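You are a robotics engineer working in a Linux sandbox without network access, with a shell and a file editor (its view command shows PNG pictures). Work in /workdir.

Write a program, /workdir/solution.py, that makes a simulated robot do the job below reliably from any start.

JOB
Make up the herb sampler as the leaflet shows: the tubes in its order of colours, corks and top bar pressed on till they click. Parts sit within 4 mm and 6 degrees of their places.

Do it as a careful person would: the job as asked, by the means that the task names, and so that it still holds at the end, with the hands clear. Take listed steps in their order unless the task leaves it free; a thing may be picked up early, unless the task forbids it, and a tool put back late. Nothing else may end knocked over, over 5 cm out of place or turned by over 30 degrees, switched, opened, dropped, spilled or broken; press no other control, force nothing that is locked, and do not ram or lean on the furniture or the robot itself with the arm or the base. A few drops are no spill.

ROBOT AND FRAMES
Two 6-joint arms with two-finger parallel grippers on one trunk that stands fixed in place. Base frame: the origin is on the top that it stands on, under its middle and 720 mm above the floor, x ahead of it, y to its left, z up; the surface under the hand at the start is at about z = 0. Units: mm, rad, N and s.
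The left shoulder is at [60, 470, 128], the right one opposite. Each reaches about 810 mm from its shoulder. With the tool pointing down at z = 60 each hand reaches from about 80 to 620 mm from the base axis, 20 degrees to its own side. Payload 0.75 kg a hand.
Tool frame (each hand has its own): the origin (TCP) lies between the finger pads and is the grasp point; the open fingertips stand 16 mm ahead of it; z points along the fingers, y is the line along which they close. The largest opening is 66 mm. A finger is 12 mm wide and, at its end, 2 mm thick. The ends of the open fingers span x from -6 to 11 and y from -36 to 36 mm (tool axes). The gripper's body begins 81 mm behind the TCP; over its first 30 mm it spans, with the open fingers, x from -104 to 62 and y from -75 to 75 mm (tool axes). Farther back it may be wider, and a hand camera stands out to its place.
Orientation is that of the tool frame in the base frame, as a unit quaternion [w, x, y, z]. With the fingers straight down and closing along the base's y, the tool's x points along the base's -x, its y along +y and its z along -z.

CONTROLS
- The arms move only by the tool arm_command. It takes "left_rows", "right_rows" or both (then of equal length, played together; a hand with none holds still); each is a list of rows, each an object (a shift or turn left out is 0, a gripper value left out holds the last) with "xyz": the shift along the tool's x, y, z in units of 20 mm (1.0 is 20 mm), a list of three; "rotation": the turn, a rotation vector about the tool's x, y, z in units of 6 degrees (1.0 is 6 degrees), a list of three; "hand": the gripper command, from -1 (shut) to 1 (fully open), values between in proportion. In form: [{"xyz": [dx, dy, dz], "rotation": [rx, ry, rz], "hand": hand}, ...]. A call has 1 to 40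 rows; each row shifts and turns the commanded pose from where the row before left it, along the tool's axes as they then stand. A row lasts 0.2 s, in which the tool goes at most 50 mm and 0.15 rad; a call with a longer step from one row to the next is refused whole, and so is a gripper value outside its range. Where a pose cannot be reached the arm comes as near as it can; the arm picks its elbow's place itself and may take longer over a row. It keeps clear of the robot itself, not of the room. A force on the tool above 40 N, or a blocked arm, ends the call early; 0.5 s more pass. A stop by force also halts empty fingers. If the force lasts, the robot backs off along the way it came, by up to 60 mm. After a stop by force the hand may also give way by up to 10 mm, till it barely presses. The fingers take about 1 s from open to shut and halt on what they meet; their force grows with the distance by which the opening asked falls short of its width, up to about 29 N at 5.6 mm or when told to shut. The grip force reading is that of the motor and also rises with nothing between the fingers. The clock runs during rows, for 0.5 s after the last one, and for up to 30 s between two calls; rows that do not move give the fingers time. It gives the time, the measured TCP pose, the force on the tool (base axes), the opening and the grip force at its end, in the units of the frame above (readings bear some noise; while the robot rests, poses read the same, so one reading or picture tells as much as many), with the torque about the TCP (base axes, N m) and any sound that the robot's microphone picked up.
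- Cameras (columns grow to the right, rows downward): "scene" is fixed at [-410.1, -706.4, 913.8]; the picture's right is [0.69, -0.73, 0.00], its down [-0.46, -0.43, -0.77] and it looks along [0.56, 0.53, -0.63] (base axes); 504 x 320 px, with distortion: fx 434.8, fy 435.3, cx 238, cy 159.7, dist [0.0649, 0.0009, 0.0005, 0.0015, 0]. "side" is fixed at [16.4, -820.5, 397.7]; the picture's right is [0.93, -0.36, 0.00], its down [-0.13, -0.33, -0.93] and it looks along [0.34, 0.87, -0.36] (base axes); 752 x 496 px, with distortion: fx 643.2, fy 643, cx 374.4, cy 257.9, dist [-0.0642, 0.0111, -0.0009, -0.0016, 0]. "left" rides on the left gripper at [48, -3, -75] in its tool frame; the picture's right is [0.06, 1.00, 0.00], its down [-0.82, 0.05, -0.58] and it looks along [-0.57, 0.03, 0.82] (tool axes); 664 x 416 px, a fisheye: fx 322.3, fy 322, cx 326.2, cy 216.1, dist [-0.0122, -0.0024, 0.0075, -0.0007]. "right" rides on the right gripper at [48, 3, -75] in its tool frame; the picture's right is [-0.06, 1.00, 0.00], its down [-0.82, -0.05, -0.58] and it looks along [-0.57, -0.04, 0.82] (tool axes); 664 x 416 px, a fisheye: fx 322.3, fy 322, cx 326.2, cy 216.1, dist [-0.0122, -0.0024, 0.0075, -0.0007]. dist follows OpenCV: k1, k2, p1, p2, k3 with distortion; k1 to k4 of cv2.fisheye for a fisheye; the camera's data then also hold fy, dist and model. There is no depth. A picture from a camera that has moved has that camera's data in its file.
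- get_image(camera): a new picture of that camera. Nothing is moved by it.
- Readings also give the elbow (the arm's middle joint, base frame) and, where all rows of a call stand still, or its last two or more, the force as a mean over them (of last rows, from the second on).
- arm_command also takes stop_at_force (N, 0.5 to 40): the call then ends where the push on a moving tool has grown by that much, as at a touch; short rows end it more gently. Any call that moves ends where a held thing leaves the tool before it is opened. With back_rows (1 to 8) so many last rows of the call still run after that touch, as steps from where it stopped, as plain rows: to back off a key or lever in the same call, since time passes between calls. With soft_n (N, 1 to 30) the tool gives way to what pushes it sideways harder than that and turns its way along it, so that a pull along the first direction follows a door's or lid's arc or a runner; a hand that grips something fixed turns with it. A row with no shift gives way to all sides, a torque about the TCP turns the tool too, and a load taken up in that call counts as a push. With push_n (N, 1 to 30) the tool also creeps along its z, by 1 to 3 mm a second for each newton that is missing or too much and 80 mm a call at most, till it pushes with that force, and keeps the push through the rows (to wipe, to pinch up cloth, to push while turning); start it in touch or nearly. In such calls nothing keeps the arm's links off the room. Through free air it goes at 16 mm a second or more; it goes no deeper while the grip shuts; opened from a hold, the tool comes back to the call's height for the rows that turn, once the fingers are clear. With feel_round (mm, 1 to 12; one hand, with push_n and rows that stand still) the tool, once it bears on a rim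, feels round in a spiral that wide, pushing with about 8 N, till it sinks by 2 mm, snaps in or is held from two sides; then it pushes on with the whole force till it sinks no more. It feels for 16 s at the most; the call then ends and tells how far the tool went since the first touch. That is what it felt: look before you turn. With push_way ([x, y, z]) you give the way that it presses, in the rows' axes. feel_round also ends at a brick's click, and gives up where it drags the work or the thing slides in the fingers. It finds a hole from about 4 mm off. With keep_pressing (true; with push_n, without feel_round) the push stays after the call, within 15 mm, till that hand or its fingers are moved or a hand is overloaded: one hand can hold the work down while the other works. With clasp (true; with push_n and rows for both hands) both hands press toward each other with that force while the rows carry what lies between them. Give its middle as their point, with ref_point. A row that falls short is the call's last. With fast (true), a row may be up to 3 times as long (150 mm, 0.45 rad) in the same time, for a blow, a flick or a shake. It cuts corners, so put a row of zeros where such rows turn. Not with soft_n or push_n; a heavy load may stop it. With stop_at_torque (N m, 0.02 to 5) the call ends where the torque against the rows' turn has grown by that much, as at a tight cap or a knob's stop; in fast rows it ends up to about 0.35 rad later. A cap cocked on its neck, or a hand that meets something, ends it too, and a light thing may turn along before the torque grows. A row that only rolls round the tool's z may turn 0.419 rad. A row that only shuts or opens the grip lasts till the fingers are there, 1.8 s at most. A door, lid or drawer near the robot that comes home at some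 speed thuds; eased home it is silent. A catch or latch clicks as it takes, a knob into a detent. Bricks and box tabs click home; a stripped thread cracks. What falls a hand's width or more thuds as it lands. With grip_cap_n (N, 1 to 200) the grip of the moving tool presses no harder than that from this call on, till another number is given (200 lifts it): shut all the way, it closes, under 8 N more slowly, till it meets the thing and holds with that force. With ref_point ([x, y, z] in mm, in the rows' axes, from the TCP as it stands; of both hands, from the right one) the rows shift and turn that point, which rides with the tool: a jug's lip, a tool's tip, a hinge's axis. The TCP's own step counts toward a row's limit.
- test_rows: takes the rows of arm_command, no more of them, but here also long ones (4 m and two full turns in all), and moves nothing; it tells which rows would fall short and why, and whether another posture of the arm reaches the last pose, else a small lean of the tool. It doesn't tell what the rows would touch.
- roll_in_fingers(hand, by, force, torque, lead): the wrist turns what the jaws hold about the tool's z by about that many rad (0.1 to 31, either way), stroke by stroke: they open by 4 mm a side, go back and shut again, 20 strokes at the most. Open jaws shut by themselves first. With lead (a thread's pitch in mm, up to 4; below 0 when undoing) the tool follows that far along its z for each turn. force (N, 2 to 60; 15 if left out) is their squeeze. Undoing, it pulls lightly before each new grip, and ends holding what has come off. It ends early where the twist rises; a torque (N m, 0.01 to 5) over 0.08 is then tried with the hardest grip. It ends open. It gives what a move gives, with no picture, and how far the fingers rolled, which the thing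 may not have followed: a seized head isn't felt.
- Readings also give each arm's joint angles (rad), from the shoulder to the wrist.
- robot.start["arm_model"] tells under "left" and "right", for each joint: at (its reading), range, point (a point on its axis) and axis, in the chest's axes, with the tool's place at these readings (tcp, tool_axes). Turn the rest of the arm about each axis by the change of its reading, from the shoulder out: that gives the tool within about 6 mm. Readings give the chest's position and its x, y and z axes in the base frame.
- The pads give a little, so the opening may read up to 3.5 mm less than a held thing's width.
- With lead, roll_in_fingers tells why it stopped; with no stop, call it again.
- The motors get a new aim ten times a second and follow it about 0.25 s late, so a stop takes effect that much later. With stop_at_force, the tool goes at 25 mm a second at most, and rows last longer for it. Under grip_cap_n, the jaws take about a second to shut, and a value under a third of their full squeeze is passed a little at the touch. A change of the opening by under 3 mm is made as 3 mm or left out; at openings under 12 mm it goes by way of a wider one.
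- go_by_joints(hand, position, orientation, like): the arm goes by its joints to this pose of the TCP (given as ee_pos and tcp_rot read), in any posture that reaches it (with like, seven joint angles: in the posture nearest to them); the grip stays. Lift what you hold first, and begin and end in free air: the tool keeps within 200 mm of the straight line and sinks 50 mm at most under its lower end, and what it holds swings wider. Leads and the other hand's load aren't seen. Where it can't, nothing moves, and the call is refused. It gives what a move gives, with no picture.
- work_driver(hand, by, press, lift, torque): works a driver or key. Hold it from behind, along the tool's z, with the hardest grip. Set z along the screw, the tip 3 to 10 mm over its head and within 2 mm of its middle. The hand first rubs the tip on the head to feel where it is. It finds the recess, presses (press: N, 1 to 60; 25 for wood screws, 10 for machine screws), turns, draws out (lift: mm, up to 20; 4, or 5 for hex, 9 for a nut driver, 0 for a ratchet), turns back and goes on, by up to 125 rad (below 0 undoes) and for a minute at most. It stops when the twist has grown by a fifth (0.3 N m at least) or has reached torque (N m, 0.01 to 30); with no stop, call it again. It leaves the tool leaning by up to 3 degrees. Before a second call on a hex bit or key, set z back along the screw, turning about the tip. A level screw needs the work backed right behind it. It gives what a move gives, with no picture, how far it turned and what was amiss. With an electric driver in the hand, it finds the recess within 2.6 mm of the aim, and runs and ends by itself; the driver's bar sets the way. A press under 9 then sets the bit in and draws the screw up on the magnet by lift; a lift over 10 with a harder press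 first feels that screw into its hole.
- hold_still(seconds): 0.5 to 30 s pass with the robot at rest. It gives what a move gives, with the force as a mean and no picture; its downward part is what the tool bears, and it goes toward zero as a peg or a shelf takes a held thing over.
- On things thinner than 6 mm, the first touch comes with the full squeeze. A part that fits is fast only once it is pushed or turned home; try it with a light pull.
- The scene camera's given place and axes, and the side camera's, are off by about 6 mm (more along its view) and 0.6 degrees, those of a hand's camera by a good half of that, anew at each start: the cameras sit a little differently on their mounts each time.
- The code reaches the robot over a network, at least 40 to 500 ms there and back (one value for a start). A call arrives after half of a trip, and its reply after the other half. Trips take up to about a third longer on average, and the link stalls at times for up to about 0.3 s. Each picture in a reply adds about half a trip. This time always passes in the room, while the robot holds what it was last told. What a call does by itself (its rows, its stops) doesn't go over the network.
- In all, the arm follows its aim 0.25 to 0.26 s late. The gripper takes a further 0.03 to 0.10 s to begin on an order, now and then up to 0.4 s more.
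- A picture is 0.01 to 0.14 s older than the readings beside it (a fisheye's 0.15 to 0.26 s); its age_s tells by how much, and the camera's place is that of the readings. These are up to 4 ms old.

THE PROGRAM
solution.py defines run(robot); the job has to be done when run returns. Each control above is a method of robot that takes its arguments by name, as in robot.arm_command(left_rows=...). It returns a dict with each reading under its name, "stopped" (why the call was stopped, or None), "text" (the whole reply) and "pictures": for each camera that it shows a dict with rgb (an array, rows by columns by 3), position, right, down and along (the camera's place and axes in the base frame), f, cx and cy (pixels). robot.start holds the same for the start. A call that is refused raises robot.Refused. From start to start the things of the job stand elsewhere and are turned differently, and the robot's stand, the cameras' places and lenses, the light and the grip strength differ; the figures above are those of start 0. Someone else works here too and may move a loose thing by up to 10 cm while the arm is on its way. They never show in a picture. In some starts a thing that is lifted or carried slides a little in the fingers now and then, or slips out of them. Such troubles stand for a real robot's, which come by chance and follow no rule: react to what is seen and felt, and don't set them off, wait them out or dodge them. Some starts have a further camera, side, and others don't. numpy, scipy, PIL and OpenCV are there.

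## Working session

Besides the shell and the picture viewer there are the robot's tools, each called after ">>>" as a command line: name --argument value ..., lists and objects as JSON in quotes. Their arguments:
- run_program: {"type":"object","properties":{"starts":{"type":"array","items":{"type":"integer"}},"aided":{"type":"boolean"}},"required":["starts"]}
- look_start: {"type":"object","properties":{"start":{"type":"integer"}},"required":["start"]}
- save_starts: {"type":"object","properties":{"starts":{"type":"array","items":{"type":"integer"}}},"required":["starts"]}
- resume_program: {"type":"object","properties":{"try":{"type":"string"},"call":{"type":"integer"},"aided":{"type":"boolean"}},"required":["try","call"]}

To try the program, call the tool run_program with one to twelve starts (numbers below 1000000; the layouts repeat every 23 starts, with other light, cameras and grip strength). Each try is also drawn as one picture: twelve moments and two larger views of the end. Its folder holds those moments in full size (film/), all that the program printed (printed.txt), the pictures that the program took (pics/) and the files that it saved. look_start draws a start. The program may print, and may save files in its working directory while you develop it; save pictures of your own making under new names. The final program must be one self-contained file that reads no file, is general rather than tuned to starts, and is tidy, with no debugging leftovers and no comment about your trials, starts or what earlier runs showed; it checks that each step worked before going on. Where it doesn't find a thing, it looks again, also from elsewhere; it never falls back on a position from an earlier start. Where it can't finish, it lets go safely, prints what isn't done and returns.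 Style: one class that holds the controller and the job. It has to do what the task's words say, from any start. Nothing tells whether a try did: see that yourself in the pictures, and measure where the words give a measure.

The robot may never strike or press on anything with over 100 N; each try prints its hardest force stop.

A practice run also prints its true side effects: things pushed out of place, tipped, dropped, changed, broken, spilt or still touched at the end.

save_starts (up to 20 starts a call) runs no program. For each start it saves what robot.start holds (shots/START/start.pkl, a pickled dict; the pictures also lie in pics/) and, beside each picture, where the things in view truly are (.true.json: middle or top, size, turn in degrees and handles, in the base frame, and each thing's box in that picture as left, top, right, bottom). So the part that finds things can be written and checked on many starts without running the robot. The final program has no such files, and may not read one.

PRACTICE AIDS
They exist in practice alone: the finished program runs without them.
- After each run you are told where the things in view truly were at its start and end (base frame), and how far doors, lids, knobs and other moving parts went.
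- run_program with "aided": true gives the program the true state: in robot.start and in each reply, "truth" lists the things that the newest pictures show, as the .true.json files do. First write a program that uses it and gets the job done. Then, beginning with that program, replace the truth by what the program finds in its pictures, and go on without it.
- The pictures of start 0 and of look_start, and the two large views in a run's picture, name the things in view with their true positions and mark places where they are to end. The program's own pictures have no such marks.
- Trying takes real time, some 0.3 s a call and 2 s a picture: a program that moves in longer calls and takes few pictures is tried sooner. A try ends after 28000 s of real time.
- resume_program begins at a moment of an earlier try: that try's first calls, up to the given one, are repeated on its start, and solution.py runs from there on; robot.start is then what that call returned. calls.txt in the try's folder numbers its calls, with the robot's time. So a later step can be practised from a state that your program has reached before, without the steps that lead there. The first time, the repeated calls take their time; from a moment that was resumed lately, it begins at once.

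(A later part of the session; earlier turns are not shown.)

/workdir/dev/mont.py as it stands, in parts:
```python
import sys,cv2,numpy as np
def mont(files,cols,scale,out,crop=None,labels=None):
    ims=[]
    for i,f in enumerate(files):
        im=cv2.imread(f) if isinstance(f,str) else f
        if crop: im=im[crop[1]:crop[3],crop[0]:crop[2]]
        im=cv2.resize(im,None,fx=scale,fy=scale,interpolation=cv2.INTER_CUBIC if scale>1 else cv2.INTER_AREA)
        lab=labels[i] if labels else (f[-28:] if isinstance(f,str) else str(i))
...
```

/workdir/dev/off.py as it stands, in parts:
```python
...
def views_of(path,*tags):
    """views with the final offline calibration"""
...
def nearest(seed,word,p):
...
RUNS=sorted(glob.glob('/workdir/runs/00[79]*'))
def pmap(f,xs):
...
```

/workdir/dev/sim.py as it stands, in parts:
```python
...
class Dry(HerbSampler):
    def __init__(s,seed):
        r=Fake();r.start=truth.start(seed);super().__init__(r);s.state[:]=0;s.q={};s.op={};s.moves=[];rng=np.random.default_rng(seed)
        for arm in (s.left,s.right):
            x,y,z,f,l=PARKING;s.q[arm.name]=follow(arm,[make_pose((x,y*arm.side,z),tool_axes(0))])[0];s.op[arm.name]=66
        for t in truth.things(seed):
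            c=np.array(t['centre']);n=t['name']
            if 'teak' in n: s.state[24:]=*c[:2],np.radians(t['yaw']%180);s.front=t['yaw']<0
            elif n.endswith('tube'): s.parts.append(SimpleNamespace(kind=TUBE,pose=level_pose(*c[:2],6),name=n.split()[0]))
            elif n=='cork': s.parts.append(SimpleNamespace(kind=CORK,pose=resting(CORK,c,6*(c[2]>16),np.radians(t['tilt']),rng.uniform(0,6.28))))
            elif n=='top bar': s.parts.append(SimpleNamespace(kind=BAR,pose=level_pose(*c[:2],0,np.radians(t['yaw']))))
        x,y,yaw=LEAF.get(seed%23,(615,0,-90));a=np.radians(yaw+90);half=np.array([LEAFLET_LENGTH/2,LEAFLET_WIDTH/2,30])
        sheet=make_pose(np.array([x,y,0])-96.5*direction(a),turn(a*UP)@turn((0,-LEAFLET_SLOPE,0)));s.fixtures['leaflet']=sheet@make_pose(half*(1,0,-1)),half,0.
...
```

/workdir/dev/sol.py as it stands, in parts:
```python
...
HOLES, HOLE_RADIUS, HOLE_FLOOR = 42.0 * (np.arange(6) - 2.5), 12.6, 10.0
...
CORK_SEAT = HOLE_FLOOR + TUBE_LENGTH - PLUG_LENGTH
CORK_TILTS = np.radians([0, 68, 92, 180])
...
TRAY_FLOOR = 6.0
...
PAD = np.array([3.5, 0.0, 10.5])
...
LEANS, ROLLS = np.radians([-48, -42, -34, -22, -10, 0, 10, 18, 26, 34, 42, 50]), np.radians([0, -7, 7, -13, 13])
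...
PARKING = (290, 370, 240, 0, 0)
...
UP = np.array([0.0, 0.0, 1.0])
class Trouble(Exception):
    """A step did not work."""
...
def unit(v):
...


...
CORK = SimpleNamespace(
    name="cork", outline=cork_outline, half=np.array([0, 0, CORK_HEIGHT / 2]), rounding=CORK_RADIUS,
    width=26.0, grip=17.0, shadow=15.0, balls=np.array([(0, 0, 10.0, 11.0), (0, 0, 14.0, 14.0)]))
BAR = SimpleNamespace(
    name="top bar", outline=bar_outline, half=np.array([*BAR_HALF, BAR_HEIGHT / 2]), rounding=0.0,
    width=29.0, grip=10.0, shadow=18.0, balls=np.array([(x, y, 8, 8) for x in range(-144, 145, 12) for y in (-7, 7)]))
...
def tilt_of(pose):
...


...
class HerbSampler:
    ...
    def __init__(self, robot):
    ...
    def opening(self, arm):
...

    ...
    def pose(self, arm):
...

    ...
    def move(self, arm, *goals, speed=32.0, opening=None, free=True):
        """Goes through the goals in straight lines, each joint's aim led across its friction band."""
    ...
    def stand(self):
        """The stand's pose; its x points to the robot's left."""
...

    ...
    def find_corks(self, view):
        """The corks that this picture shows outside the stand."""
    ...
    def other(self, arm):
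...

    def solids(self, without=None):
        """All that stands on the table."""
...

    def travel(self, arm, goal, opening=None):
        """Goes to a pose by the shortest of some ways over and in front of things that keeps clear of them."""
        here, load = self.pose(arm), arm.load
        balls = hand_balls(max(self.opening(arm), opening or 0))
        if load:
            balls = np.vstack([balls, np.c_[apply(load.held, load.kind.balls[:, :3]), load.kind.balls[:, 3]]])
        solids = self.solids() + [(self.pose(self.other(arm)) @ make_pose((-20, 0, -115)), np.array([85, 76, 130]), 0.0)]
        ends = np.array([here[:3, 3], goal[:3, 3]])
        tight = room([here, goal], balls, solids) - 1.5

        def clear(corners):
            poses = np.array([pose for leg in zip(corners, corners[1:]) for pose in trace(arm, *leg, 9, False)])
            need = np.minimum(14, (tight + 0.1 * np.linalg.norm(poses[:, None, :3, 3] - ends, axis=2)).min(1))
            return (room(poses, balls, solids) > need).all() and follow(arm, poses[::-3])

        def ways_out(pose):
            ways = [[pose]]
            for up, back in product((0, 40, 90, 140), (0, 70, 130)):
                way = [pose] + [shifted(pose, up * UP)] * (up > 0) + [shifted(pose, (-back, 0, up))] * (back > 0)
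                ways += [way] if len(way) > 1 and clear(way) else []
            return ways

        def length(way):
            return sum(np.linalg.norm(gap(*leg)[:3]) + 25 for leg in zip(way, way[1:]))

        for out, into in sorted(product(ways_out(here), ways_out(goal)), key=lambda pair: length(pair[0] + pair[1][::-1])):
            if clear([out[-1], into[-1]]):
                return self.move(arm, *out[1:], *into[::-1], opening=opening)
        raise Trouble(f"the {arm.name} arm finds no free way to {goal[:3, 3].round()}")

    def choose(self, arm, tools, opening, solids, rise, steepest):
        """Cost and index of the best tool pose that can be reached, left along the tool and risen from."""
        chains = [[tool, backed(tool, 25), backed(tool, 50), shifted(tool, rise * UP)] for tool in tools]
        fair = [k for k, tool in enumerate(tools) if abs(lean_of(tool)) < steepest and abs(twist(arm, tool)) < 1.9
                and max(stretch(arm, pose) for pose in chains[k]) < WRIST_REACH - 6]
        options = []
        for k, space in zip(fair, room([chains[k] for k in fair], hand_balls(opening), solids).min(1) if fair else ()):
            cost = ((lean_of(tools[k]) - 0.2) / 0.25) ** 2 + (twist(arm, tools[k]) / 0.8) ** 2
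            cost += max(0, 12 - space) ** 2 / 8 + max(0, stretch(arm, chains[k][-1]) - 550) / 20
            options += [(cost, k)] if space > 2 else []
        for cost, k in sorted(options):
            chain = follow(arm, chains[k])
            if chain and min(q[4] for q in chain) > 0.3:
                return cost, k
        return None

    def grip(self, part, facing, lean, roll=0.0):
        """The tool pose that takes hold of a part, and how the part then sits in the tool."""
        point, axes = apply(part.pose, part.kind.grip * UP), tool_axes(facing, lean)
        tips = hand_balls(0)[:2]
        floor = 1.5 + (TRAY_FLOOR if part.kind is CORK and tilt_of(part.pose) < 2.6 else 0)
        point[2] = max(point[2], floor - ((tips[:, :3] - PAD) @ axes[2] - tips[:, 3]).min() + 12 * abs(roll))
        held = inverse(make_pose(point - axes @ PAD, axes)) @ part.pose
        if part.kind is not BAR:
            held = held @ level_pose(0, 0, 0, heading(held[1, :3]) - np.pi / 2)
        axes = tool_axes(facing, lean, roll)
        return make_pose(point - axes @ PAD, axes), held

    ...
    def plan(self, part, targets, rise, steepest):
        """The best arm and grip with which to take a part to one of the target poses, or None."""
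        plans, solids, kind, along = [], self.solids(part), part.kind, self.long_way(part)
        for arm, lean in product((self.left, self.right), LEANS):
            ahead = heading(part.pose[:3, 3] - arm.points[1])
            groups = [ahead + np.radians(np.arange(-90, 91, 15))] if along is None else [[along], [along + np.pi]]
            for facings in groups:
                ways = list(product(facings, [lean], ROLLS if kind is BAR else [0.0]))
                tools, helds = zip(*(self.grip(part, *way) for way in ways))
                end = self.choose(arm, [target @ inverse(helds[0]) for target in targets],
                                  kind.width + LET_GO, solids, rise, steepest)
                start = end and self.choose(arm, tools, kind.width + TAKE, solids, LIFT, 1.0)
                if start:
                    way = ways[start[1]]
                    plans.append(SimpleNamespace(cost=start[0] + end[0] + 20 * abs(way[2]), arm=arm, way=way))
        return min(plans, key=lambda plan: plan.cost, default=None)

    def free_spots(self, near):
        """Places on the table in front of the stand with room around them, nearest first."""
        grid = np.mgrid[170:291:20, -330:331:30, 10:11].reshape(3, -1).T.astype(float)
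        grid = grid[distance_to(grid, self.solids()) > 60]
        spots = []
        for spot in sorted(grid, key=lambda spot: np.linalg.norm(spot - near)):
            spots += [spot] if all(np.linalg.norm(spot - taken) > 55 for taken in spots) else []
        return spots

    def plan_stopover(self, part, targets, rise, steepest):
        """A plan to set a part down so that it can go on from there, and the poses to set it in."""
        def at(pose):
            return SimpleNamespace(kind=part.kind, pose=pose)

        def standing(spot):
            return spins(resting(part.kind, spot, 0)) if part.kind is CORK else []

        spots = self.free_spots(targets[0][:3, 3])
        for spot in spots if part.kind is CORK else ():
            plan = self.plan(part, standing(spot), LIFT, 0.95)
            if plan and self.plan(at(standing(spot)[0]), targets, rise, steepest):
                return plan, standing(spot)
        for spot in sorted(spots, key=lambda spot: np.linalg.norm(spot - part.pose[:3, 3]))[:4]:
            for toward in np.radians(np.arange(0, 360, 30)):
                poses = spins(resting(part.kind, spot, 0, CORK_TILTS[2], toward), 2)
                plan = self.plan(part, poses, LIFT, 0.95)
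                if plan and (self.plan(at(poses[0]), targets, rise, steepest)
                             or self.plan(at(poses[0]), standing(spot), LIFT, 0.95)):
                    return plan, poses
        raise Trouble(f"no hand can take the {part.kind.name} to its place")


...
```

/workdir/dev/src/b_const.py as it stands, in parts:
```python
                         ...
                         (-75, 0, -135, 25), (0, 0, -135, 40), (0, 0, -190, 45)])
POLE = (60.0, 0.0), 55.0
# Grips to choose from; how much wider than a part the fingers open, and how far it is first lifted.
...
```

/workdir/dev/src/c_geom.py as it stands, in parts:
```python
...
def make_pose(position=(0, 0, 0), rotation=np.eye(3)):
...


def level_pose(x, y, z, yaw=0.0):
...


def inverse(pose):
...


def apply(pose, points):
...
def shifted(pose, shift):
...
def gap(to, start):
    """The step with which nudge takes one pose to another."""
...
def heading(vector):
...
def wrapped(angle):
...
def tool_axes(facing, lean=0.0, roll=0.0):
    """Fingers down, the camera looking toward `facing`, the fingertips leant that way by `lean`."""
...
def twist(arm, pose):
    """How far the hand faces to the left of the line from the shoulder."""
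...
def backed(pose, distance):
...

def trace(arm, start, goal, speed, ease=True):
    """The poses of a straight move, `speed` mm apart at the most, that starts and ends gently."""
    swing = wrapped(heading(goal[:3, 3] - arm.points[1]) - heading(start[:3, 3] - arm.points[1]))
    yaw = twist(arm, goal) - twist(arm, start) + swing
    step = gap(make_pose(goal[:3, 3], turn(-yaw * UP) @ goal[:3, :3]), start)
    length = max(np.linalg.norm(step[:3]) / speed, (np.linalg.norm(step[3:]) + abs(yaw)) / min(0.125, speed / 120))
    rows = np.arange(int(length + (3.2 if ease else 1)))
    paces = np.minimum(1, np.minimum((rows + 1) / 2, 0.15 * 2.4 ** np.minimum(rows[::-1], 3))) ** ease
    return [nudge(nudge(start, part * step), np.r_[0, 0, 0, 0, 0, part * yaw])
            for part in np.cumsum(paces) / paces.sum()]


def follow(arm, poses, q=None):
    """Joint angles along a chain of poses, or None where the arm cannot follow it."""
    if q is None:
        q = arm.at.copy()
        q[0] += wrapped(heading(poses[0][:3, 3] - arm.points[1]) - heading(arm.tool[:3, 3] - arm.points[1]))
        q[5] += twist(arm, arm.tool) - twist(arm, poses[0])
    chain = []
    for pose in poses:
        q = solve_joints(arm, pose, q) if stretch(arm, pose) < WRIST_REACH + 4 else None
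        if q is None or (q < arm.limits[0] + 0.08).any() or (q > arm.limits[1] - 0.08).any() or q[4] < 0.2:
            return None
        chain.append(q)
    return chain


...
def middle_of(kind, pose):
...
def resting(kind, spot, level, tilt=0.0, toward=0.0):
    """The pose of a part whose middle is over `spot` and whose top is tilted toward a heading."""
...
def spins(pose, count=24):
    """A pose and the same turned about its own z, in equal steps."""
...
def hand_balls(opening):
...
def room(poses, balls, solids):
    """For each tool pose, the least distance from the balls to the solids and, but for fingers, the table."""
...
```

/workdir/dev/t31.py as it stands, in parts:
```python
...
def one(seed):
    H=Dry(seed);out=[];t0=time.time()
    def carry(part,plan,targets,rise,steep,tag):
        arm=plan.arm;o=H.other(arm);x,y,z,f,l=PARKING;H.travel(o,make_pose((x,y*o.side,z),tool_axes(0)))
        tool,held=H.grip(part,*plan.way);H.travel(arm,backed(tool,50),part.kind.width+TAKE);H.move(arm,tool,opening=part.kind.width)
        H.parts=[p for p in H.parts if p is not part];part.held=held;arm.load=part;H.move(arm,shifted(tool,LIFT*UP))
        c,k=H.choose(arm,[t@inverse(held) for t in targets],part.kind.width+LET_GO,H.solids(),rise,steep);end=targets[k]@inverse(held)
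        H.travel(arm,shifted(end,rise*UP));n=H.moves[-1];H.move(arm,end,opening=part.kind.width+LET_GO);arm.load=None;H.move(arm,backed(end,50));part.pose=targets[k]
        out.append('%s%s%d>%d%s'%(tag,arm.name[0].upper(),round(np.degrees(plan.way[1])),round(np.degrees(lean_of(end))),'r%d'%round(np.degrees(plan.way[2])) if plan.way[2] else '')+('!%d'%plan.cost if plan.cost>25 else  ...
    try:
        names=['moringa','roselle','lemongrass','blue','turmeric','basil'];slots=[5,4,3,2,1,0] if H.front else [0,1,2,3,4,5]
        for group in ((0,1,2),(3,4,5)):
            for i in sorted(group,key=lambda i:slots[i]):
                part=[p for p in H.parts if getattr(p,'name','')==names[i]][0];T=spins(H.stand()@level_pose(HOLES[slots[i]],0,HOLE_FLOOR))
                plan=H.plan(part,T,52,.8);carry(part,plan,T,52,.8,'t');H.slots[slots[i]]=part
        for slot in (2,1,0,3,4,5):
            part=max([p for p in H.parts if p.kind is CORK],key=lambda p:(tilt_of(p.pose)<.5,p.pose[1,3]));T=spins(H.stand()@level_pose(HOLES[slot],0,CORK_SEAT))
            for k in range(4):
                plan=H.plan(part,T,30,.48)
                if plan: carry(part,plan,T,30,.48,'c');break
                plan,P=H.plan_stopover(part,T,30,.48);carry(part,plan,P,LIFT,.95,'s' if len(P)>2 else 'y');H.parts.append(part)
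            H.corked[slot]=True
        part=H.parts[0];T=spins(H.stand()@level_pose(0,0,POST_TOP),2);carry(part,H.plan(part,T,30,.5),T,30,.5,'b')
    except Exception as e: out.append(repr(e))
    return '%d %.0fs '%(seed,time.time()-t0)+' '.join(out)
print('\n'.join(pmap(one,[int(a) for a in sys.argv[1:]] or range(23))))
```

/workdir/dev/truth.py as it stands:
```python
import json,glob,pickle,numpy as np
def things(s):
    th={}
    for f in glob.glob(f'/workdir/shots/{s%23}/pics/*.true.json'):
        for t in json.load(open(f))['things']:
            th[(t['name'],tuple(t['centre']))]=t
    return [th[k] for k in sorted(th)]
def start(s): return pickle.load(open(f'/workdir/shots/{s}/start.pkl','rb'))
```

```bash
cd /workdir/dev; python3 - <<'E'
s=open('src/c_geom.py').read()
a=s.index("        q[0] += wrapped(");b=s.index("    chain = []")
s=s[:a]+'''        q[0] += arm.axes[0, 2] * (heading(poses[0][:3, 3] - arm.points[1]) - heading(arm.tool[:3, 3] - arm.points[1]))
        q[5] += arm.axes[5, 2] * (twist(arm, poses[0]) - twist(arm, arm.tool))
'''+s[b:]
open('src/c_geom.py','w').write(s)
s=open('src/g_plan.py').read()
a=s.index("        def clear(corners):");b=s.index("    def choose(")
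s=s[:a]+'''        def clear(corners, margin):
            poses = np.array([pose for leg in zip(corners, corners[1:]) for pose in trace(arm, *leg, 9, False)])
            need = np.minimum(margin, (tight + 0.1 * np.linalg.norm(poses[:, None, :3, 3] - ends, axis=2)).min(1))
            return (room(poses, balls, solids) > need).all() and follow(arm, poses[::-3])

        def ways_out(pose, margin):
            ways = [[pose]]
            for up, out in product((0, 40, 90, 140), (0, 70, 130)):
                way = [pose] + [shifted(pose, up * UP)] * (up > 0) + [shifted(pose, up * UP + out * front)] * (out > 0)
                ways += [way] if len(way) > 1 and clear(way, margin) else []
            return ways

        def length(pair):
            way = pair[0] + pair[1][::-1]
            return sum(np.linalg.norm(gap(*leg)[:3]) + 25 for leg in zip(way, way[1:]))

        for margin in (15, 10, 6):
            for out, into in sorted(product(ways_out(here, margin), ways_out(goal, margin)), key=length):
                if clear([out[-1], into[-1]], margin):
                    return self.move(arm, *out[1:], *into[::-1], opening=opening)
        raise Trouble(f"the {arm.name} arm finds no free way to {goal[:3, 3].round()}")

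'''+s[b:]
s=s.replace("ends = np.array([here[:3, 3], goal[:3, 3]])","ends, front = np.array([here[:3, 3], goal[:3, 3]]), self.stand()[:3, 1]")
s=s.replace('''    def free_spots(self, near):
        """Places on the table in front of the stand with room around them, nearest first."""''','''    def free_spots(self):
        """Places on the table in front of the stand with room around them, those between the arms first."""''')
s=s.replace("key=lambda spot: np.linalg.norm(spot - near)","key=lambda spot: np.linalg.norm(spot - (220, -20, 0))").replace("self.free_spots(targets[0][:3, 3])","self.free_spots()")
open('src/g_plan.py','w').write(s)
E
cat src/*.py > sol.py; timeout 570 python3 t31.py
```

```text
0 7s tL34>34 tL18>18 tL18>18 tL10>10 tL10>10 tL10>10 cR10>10 cR10>10 cR10>10 cR18>18 cR18>18 Trouble('cannot follow')
1 12s tL10>10 tL10>10 tL10>10 tL18>18 tL10>10 tL10>10 cR18>18 cR18>18 cR10>10 sR10>10 cL10>10 sR10>10 cL10>10 yR26>4 sR-42>50!25 cL10>10 bL26>26r-13
2 9s tL10>10 tL10>10 tL10>10 tL18>18 tL10>10 tL10>10 cR18>18 cR18>18 cR10>10 cR26>26 sR10>10 cL10>10 sR-42>51!26 cL10>10 bL0>0
3 8s tL10>10 tL10>10 tL10>10 tL26>26 tL18>18 tL18>18 cR18>18 cR10>10 cR10>10 cR18>18 cR26>26 sR-22>46 cL10>10 bL18>18
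4 8s tL10>10 tL10>10 tL10>10 tL10>10 tL10>10 tL10>10 cR10>10 cR10>10 cR10>10 cR18>18 cR26>26 sR50>-43!25 cL26>26 bR18>18r-13
5 16s tL10>10 tL10>10 tL10>10 tL18>18 tL18>18 tL10>10 cR18>18 cR10>10 sR50>-43!27 cR10>10 yR-10>-11 sR-42>50!39 cL10>10 yR10>9 sR-42>50!39 cL10>10 sR-42>27 cL10>10 bL18>18
6 11s tL10>10 tL10>10 tL10>10 tL18>18 tL10>10 tL10>10 cR18>18 cR10>10 cR10>10 yR26>3 sR-42>50 cR18>18 sR42>-27 cR26>26 Trouble('the right arm finds no free way to [170.  60.  64.]')
7 8s tL10>10 tL10>10 tL10>10 tL34>34 tL26>26 tL18>18 cR10>10 cR10>10 cR10>10 cR10>10 cR18>18 sR50>-17 cL10>10 bL18>18
8 9s tL10>10 tL10>10 tL10>10 tL18>18 tL10>10 tL10>10 cR18>18 cR18>18 cR10>10 cR26>26 sR10>10 cL10>10 sR50>-19 cL10>10 bL0>0
9 9s tL10>10 tL10>10 tL10>10 tL18>18 tL18>18 tL10>10 cR18>18 cR18>18 cR10>10 cR26>26 sR10>10 cL10>10 sR10>10 cL10>10 bL10>10
10 10s tL10>10 tL10>10 tL10>10 tL26>26 tL18>18 tL18>18 cR18>18 cR10>10 cR10>10 cR18>18 cR26>26 yR26>3 sR-42>50 cL10>10 bL10>10r-13
11 11s tL10>10 tL10>10 tL10>10 tL10>10 tL10>10 tL10>10 cR18>18 cR18>18 cR10>10 cR26>26 sR10>10 cL0>0 yR0>24 sR-42>50!25 cL0>0 bL18>18r13
12 10s tL26>26 tL18>18 tL10>10 tL10>10 tL10>10 tL10>10 cR10>10 cR10>10 cR10>10 cR18>18 yR10>11 sR-42>50 cL10>10 sR-42>51 cL10>10 bR18>18r-13
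13 7s tL10>10 tL10>10 tL10>10 tL34>34 tL18>18 tL18>18 cR10>10 cR10>10 cR10>10 cR18>18 cR18>18 cR-42>26 bR18>18
14 8s tL10>10 tL10>10 tL10>10 tL26>26 tL18>18 tL10>10 cR18>18 cR10>10 cR10>10 cR18>18 cR26>26 sR10>10 cL10>10 bL10>10r-7
15 8s tL10>10 tL10>10 tL10>10 tL18>18 tL18>18 tL10>10 cR18>18 cR10>10 cR10>10 cR26>26 sR50>-43 cL18>18 sR-22>46 cL10>10 bL10>10r7
16 7s tL10>10 tL10>10 tL10>10 tL34>34 tL26>26 tL18>18 cR10>10 cR10>10 cR10>10 cR10>10 cR10>10 Trouble('cannot follow')
17 9s tL10>10 tL10>10 tL10>10 tL26>26 tL18>18 tL18>18 cR18>18 cR10>10 cR10>10 Trouble('no hand can take the cork to its place')
18 8s tL10>10 tL10>10 tL10>10 tL18>18 tL10>10 tL10>10 cR18>18 cR10>10 cR10>10 cR18>18 sR-42>51!26 Trouble('the left arm finds no free way to [ 167. -114.   77.]')
19 9s tL10>10 tL10>10 tL10>10 tL18>18 tL18>18 tL10>10 cR18>18 cR10>10 cR10>10 cR18>18 sR50>-43 cL18>18 sR50>-20 cL10>10 bL10>10
20 11s tL10>10 tL10>10 tL10>10 tL26>26 tL18>18 tL18>18 cR18>18 cR10>10 cR10>10 cR18>18 yR10>11 sR-42>50 cL10>10 sR50>-19 cL10>10 bL18>18r-13
21 8s tL10>10 tL10>10 tL10>10 tL26>26 tL18>18 tL18>18 cR18>18 cR10>10 cR10>10 cR18>18 cR26>26 sR50>-18 cL10>10 bL18>18
22 9s tL18>18 tL10>10 tL10>10 tL34>34 tL26>26 tL18>18 cR10>10 cR10>10 cR10>10 cR10>10 sR-22>48 cL10>10 sR-42>51 cL10>10 bR18>18r13
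```

```bash
cd /workdir/dev; sed -i 's/POLE = (60.0, 0.0), 55.0/POLE = (60.0, 0.0), 42.0/' src/b_const.py; python3 - <<'E'
s=open('src/g_plan.py').read()
s=s.replace("return (room(poses, balls, solids) > need).all() and follow(arm, poses[::-3])","return (room(poses, balls, solids) > need).all() and follow(arm, poses, wrist=0.25)")
s=s.replace('''            chain = follow(arm, chains[k])
            if chain and min(q[4] for q in chain) > 0.3:
''','''            if follow(arm, chains[k], wrist=0.35):
''').replace("np.mgrid[170:291:20,","np.mgrid[180:301:20,")
open('src/g_plan.py','w').write(s)
s=open('src/c_geom.py').read()
s=s.replace('''def follow(arm, poses, q=None):
    """Joint angles along a chain of poses, or None where the arm cannot follow it."""''','''def follow(arm, poses, q=None, wrist=0.1):
    """Joint angles along a chain of poses with the wrist bent by at least so much, or None."""''').replace("or q[4] < 0.2:","or q[4] < wrist:")
open('src/c_geom.py','w').write(s)
E
cat src/*.py > sol.py; timeout 570 python3 t31.py 0 6 16 17 18 5; python3 -c "
import truth
for t in truth.things(17):
    if 'tube' not in t['name'] or 'teak' in t['name']: print(t['name'],t['centre'],t['yaw'],t['tilt'])"
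```

```text
0 11s tL34>34 tL18>18 tL18>18 tL10>10 tL10>10 tL10>10 cR10>10 cR10>10 cR10>10 cR18>18 cR18>18 sR-42>51 cL10>10 bL18>18r7
6 16s tL10>10 tL10>10 tL10>10 tL18>18 tL10>10 tL10>10 cR18>18 cR10>10 cR10>10 yR26>3 sR-42>50!33 cR18>18 sR26>-43 cR26>26 sR-48>19!47 cL10>10 bL18>18r7
16 11s tL10>10 tL10>10 tL10>10 tL34>34 tL26>26 tL18>18 cR10>10 cR10>10 cR10>10 cR10>10 cR10>10 sR50>-43 cR18>18 bL18>18r13
17 11s tL10>10 tL10>10 tL10>10 tL26>26 tL18>18 tL18>18 cR18>18 cR10>10 cR10>10 Trouble('no hand can take the cork to its place')
18 11s tL10>10 tL10>10 tL10>10 tL18>18 tL10>10 tL10>10 cR18>18 cR10>10 cR10>10 cR18>18 Trouble('the right arm finds no free way to [194. 148.  62.]')
5 19s tL10>10 tL10>10 tL10>10 tL18>18 tL18>18 tL10>10 cR18>18 cR10>10 sR50>-43 cR10>10 yR-10>-11 sR-42>50!25 cL10>10 yR10>11 sR-42>50!25 cL10>10 sR-42>27 cL10>10 bL18>18
cork [298.0, -356.0, 13.0] 2.0 93
cork [308.0, -194.0, 18.0] 90.0 0
cork [320.0, -256.0, 18.0] 141.0 0
cork [368.0, -306.0, 18.0] 90.0 0
cork [377.0, -145.0, 13.0] -18.0 93
cork [413.0, -225.0, 14.0] -78.0 93
filling block [353.0, 338.0, 13.0] -63.0 0
small parts board [338.0, -250.0, 3.0] -90.0 0
teak tube stand [352.0, 26.0, 73.0] -102.0 0
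top bar [463.0, -135.0, 8.0] -87.0 0
```

```bash
cd /workdir/dev; python3 - <<'E'
s=open('src/g_plan.py').read()
s=s.replace("np.mgrid[180:301:20,","np.mgrid[170:301:15,").replace("self.solids()) > 60]","self.solids()) > 48]")
s=s.replace('''            for up, out in product((0, 40, 90, 140), (0, 70, 130)):
                way = [pose] + [shifted(pose, up * UP)] * (up > 0) + [shifted(pose, up * UP + out * front)] * (out > 0)
''','''            home = unit((arm.points[1] - pose[:3, 3]) * (1, 1, 0))
            for up, out in product((0, 40, 90, 140), (0 * front, 70 * front, 130 * front, 90 * home + 30 * UP)):
                way = [pose] + [shifted(pose, up * UP)] * (up > 0) + [shifted(pose, up * UP + out)] * int(out.any())
''')
s=s.replace("ROLLS if kind is BAR else [0.0]","[0.0] if along is None else ROLLS")
s=s.replace('''        floor = 1.5 + (TRAY_FLOOR if part.kind is CORK and tilt_of(part.pose) < 2.6 else 0)
        point[2] = max(point[2], floor - ((tips[:, :3] - PAD) @ axes[2] - tips[:, 3]).min() + 12 * abs(roll))
''','''        floor = TRAY_FLOOR if part.kind is CORK and tilt_of(part.pose) < 2.6 else 2.0
        point[2] = max(point[2], floor - ((tips[:, :3] - PAD) @ axes[2] - tips[:, 3]).min() + 14 * abs(roll))
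''')
open('src/g_plan.py','w').write(s)
s=open('t31.py').read()
s=s.replace("""            part=max([p for p in H.parts if p.kind is CORK],key=lambda p:(tilt_of(p.pose)<.5,p.pose[1,3]));T=""","""            part=max([p for p in H.parts if p.kind is CORK],key=lambda p:(tilt_of(p.pose)<.5,-p.pose[1,3]));T=""")
s=s.replace("H=Dry(seed);","H=Dry(seed%23,seed);").replace("+' '.join(out)","+' '.join(o for o in out if o[0] not in 'tc' or '!' in o)")
open('t31.py','w').write(s)
s=open('sim.py').read()
s=s.replace("def __init__(s,seed):","def __init__(s,seed,rs=0):").replace("default_rng(seed)","default_rng(rs)")
open('sim.py','w').write(s)
E
cat src/*.py > sol.py; timeout 575 python3 t31.py $(seq 0 45)
```

```text
0 13s sR-42>51r13!28 bL18>18r7
1 19s sR10>10 sR10>10 yR26>4r13 sR-42>50!26 bL26>26r-13
2 15s sR10>10 sR-42>51r-13!30 bL0>0
3 14s sR-22>46r-13 bL18>18
4 14s sR-42>51r13!30 bR18>18r-13
5 21s yR10>11r13 sR-42>50r13!26 yR0>-1r13 sR-42>50r13!30 sR50>-43r-13!28 bL18>18
6 15s cR-42>25r13!29 sR50>-19 sR26>-43r-13!40 Trouble('the left arm finds no free way to [ 170. -115.   76.]')
7 14s sR50>-17r-13 bL18>18
8 14s sR50>-19r13 bL0>0
9 14s sR10>10 bL10>10
10 18s yR26>3 sR-42>50r13!27 bL10>10r-13
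11 15s sR10>10 sR42>-26r13 bL18>18r13
12 18s sR-42>51r-13!27 yR10>11r-13 sR-42>50r13!26 bR18>18r-13
13 13s cR-42>26r13!27 bR18>18
14 14s sR10>10 bL10>10r-7
15 15s sR-22>46r-13 sR50>-43 bL10>10r7
16 14s sR50>-43 bL18>18r13
17 21s sR-42>51r13!29 yR18>19 sR-42>50r13!26 Trouble('no hand can take the cork to its place')
18 14s sR50>-43r13!30 Trouble('the left arm finds no free way to [ 178. -113.   73.]')
19 15s sR50>-20r13 sR50>-43r-13!29 bL10>10
20 19s sR50>-19r13 yR10>11r13 sR-42>50r-13!27 bL18>18r-13
21 14s sR50>-18r-7 bL18>18
22 15s sR-42>51r-13!29 sR-22>48r13 bR18>18r13
23 13s sR-42>51r13!29 bL18>18r7
24 16s sR10>10 sR10>10 sR42>-28 bL26>26r-13
25 15s sR10>10 sR-42>51r-13!27 bL0>0
26 14s sR-22>46r13 bL18>18
27 13s sR50>-43r-13!30 bR18>18r-13
28 18s yR10>11r-13 sR-42>50r13!26 sR50>-43r-13!28 sR-42>51r-13!31 bL18>18
29 15s sR50>-17 cR-42>27r13!25 sR50>-19r13 Trouble('the left arm finds no free way to [ 170. -115.   76.]')
30 17s yR18>-7r13 sR-42>50r13!26 bL18>18
31 14s sR-22>47r13 bL0>0
32 14s sR10>10 bL10>10
33 13s sR50>-19r7 bL10>10r-13
34 14s sR10>10 sR-22>46r-13 bL18>18r13
35 15s sR-42>51r13!26 sR-42>51r-7!27 bR18>18r-13
36 14s sR50>-18r13 bR18>18
37 14s sR10>10 bL10>10r-7
38 16s sR-22>46r13 sR50>-43r13!29 bL10>10r7
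39 16s sR50>-43r7!25 bL18>18r13
40 17s sR50>-43r-13!29 sR-42>51r13!28 sR50>-43r13!33 bR18>18r-13
41 15s sR-42>51r13!31 Trouble('the left arm finds no free way to [ 178. -113.   73.]')
42 14s sR-42>51r13!26 sR50>-20r-13 bL10>10
43 17s cR-42>27r13!25 yR10>11r-13 sR-42>50r-13!27 bL18>18r-13
44 15s sR-22>46r-13 bL18>18
45 16s sR50>-43r7!25 sR50>-20r-13 bR18>18r13
```

```bash
cd /workdir/dev; cat > t32.py <<'E'
from off import *
def one(p):
    out=[]
    for H,v in views_of(p,'corks0'):
        for t in H.find_corks(v):
            tr,d=nearest(v.seed,'cork',middle_of(CORK,t.pose))
            if tr['tilt']>0: out.append((tr['tilt'],tr['yaw'],round(np.degrees(heading(t.pose[:3,2]))),tr['foot_top_z']))
    return out
print(sum(pmap(one,RUNS),[]))
E
python3 t32.py
```

```text
[(93, -95.0, -3, [-6.0, 33.0]), (93, 5.0, 99, [-6.0, 33.0]), (93, 94.0, 1, [-6.0, 33.0]), (69, -6.0, -94, [-6.0, 31.0]), (70, 147.0, 67, [-8.0, 34.0]), (69, -142.0, 105, [-9.0, 35.0]), (68, -17.0, -88, [-9.0, 35.0]), (93, 93.0, -179, [-6.0, 33.0]), (68, 107.0, -2, [-9.0, 35.0]), (93, 167.0, 78, [-3.0, 29.0]), (93, 6.0, -86, [-3.0, 29.0]), (69, -2.0, -87, [-6.0, 31.0]), (93, 90.0, -179, [-5.0, 32.0]), (67, 133.0, -81, [-7.0, 32.0]), (69, -126.0, 80, [-6.0, 31.0]), (69, -172.0, -16, [-6.0, 31.0]), (69, 178.0, -85, [-8.0, 33.0])]
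```

```bash
cd /workdir/dev; python3 - <<'E'
s=open('src/g_plan.py').read()
s=s.replace("cost += max(0, 12 - space) ** 2 / 8 +","cost += 60 * abs(tools[k][2, 1]) + max(0, 12 - space) ** 2 / 6 +").replace("cost=start[0] + end[0] + 20 * abs(way[2]), arm=arm, way=way","cost=start[0] + end[0], arm=arm, way=way, stops=(\n                        backed(tools[start[1]], 50), shifted(targets[end[1]] @ inverse(helds[0]), rise * UP))")
s=s.replace('''        return min(plans, key=lambda plan: plan.cost, default=None)
''','''        for plan in sorted(plans, key=lambda plan: plan.cost)[:4]:
            if all(self.route(plan.arm, lookout(plan.arm, PARKING), stop, hand_balls(kind.width), solids) for stop in plan.stops):
                return plan
        return None
''')
a=s.index("    def travel(");b=s.index("        def clear(")
s=s[:a]+'''    def route(self, arm, start, goal, balls, solids):
        """The corners of the shortest of some ways over and in front of things that keeps clear; or None."""
        ends, front = np.array([start[:3, 3], goal[:3, 3]]), self.stand()[:3, 1]
        tight = room([start, goal], balls, solids) - 1.5

'''+s[b:]
a=s.index("        def ways_out(");b=s.index("    def choose(")
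s=s[:a]+'''        def ways_out(pose, margin):
            ways, home = [[pose]], unit((arm.points[1] - pose[:3, 3]) * (1, 1, 0))
            for up, out in product((0, 40, 90, 140), (0 * front, 70 * front, 130 * front, 90 * home + 30 * UP)):
                way = [pose] + [shifted(pose, up * UP)] * (up > 0) + [shifted(pose, up * UP + out)] * int(out.any())
                ways += [way] if len(way) > 1 and clear(way, margin) else []
            return ways

        def length(pair):
            way = pair[0] + pair[1][::-1]
            return sum(np.linalg.norm(gap(*leg)[:3]) + 25 for leg in zip(way, way[1:]))

        if clear([start, goal], 15):
            return [goal]
        for margin in (15, 10, 6):
            for out, into in sorted(product(ways_out(start, margin), ways_out(goal, margin)), key=length):
                if clear([out[-1], into[-1]], margin):
                    return out[1:] + into[::-1]
        return None

    def travel(self, arm, goal, opening=None):
        """Goes to a pose without touching anything, with the hand or with what it holds."""
        balls, load = hand_balls(max(self.opening(arm), opening or 0)), arm.load
        if load:
            balls = np.vstack([balls, np.c_[apply(load.held, load.kind.balls[:, :3]), load.kind.balls[:, 3]]])
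        other_hand = self.pose(self.other(arm)) @ make_pose((-20, 0, -115)), np.array([85, 76, 130]), 0.0
        corners = self.route(arm, self.pose(arm), goal, balls, self.solids() + [other_hand])
        if corners is None:
            raise Trouble(f"the {arm.name} arm finds no free way to {goal[:3, 3].round()}")
        self.move(arm, *corners, opening=opening)

'''+s[b:]
open('src/g_plan.py','w').write(s)
s=open('src/c_geom.py').read()
s=s.replace("def trace(",'''def lookout(arm, place):
    x, y, z, facing, lean = place
    return make_pose((x, arm.side * y, z), tool_axes(arm.side * np.radians(facing), np.radians(lean)))


def trace(''')
open('src/c_geom.py','w').write(s)
E
cat src/*.py > sol.py; cat > t33.py <<'E'
from sim import *
H=Dry(17);H.slots=[1]*6;part=[p for p in H.parts if p.kind is CORK and abs(p.pose[0,3]-377)<15 and p.pose[1,3]>-170][0]
H.parts=[p for p in H.parts if p is part or p.kind is BAR]
for h in range(0,360,20):
    part.pose=resting(CORK,np.array([377,-145.]),0,CORK_TILTS[2],np.radians(h));T=spins(H.stand()@level_pose(HOLES[3],0,CORK_SEAT))
    try: plan,P=H.plan_stopover(part,T,30,.48);print(h,len(P),np.degrees(plan.way).round(),round(plan.cost),P[0][:2,3].round())
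    except Trouble as e: print(h,e)
E
timeout 500 python3 t33.py & timeout 500 python3 t31.py 6 18 29 41; wait
```

```text
6 23s cR-42>25!25 sR50>-19 sR26>-43r-13!43 Trouble('the left arm finds no free way to [350. 141. 167.]')
18 30s sR50>-43r13!39 sR-42>51!26 bL18>18
29 21s sR50>-17 cR-42>27r13!36 sR42>-27r7!28 Trouble('the right arm finds no free way to [ 290. -370.  240.]')
41 24s sR-42>51!27 sR-42>51 bL18>18
0 2 [0. 0. 0.] 19 [ 264. -180.]
20 2 [ 20. -22.   7.] 29 [ 285. -186.]
40 no hand can take the cork to its place
60 no hand can take the cork to its place
80 no hand can take the cork to its place
100 2 [100.  18.   0.] 5 [ 264. -180.]
120 2 [120.  26.   0.] 7 [ 264. -180.]
140 2 [140.  34.   0.] 10 [ 264. -180.]
160 2 [340. -22.   0.] 25 [ 285. -186.]
180 2 [360. -22.   0.] 37 [ 285. -186.]
200 no hand can take the cork to its place
220 no hand can take the cork to its place
240 2 [60. 26.  7.] 29 [ 285. -186.]
260 24 [80. 50.  0.] 24 [215. -90.]
280 24 [100.  50.   0.] 24 [215. -90.]
300 24 [-60. -42.   0.] 31 [215. -30.]
320 24 [-40. -42.   0.] 29 [215. -30.]
340 24 [-20. -42.  13.] 46 [215. -30.]
```

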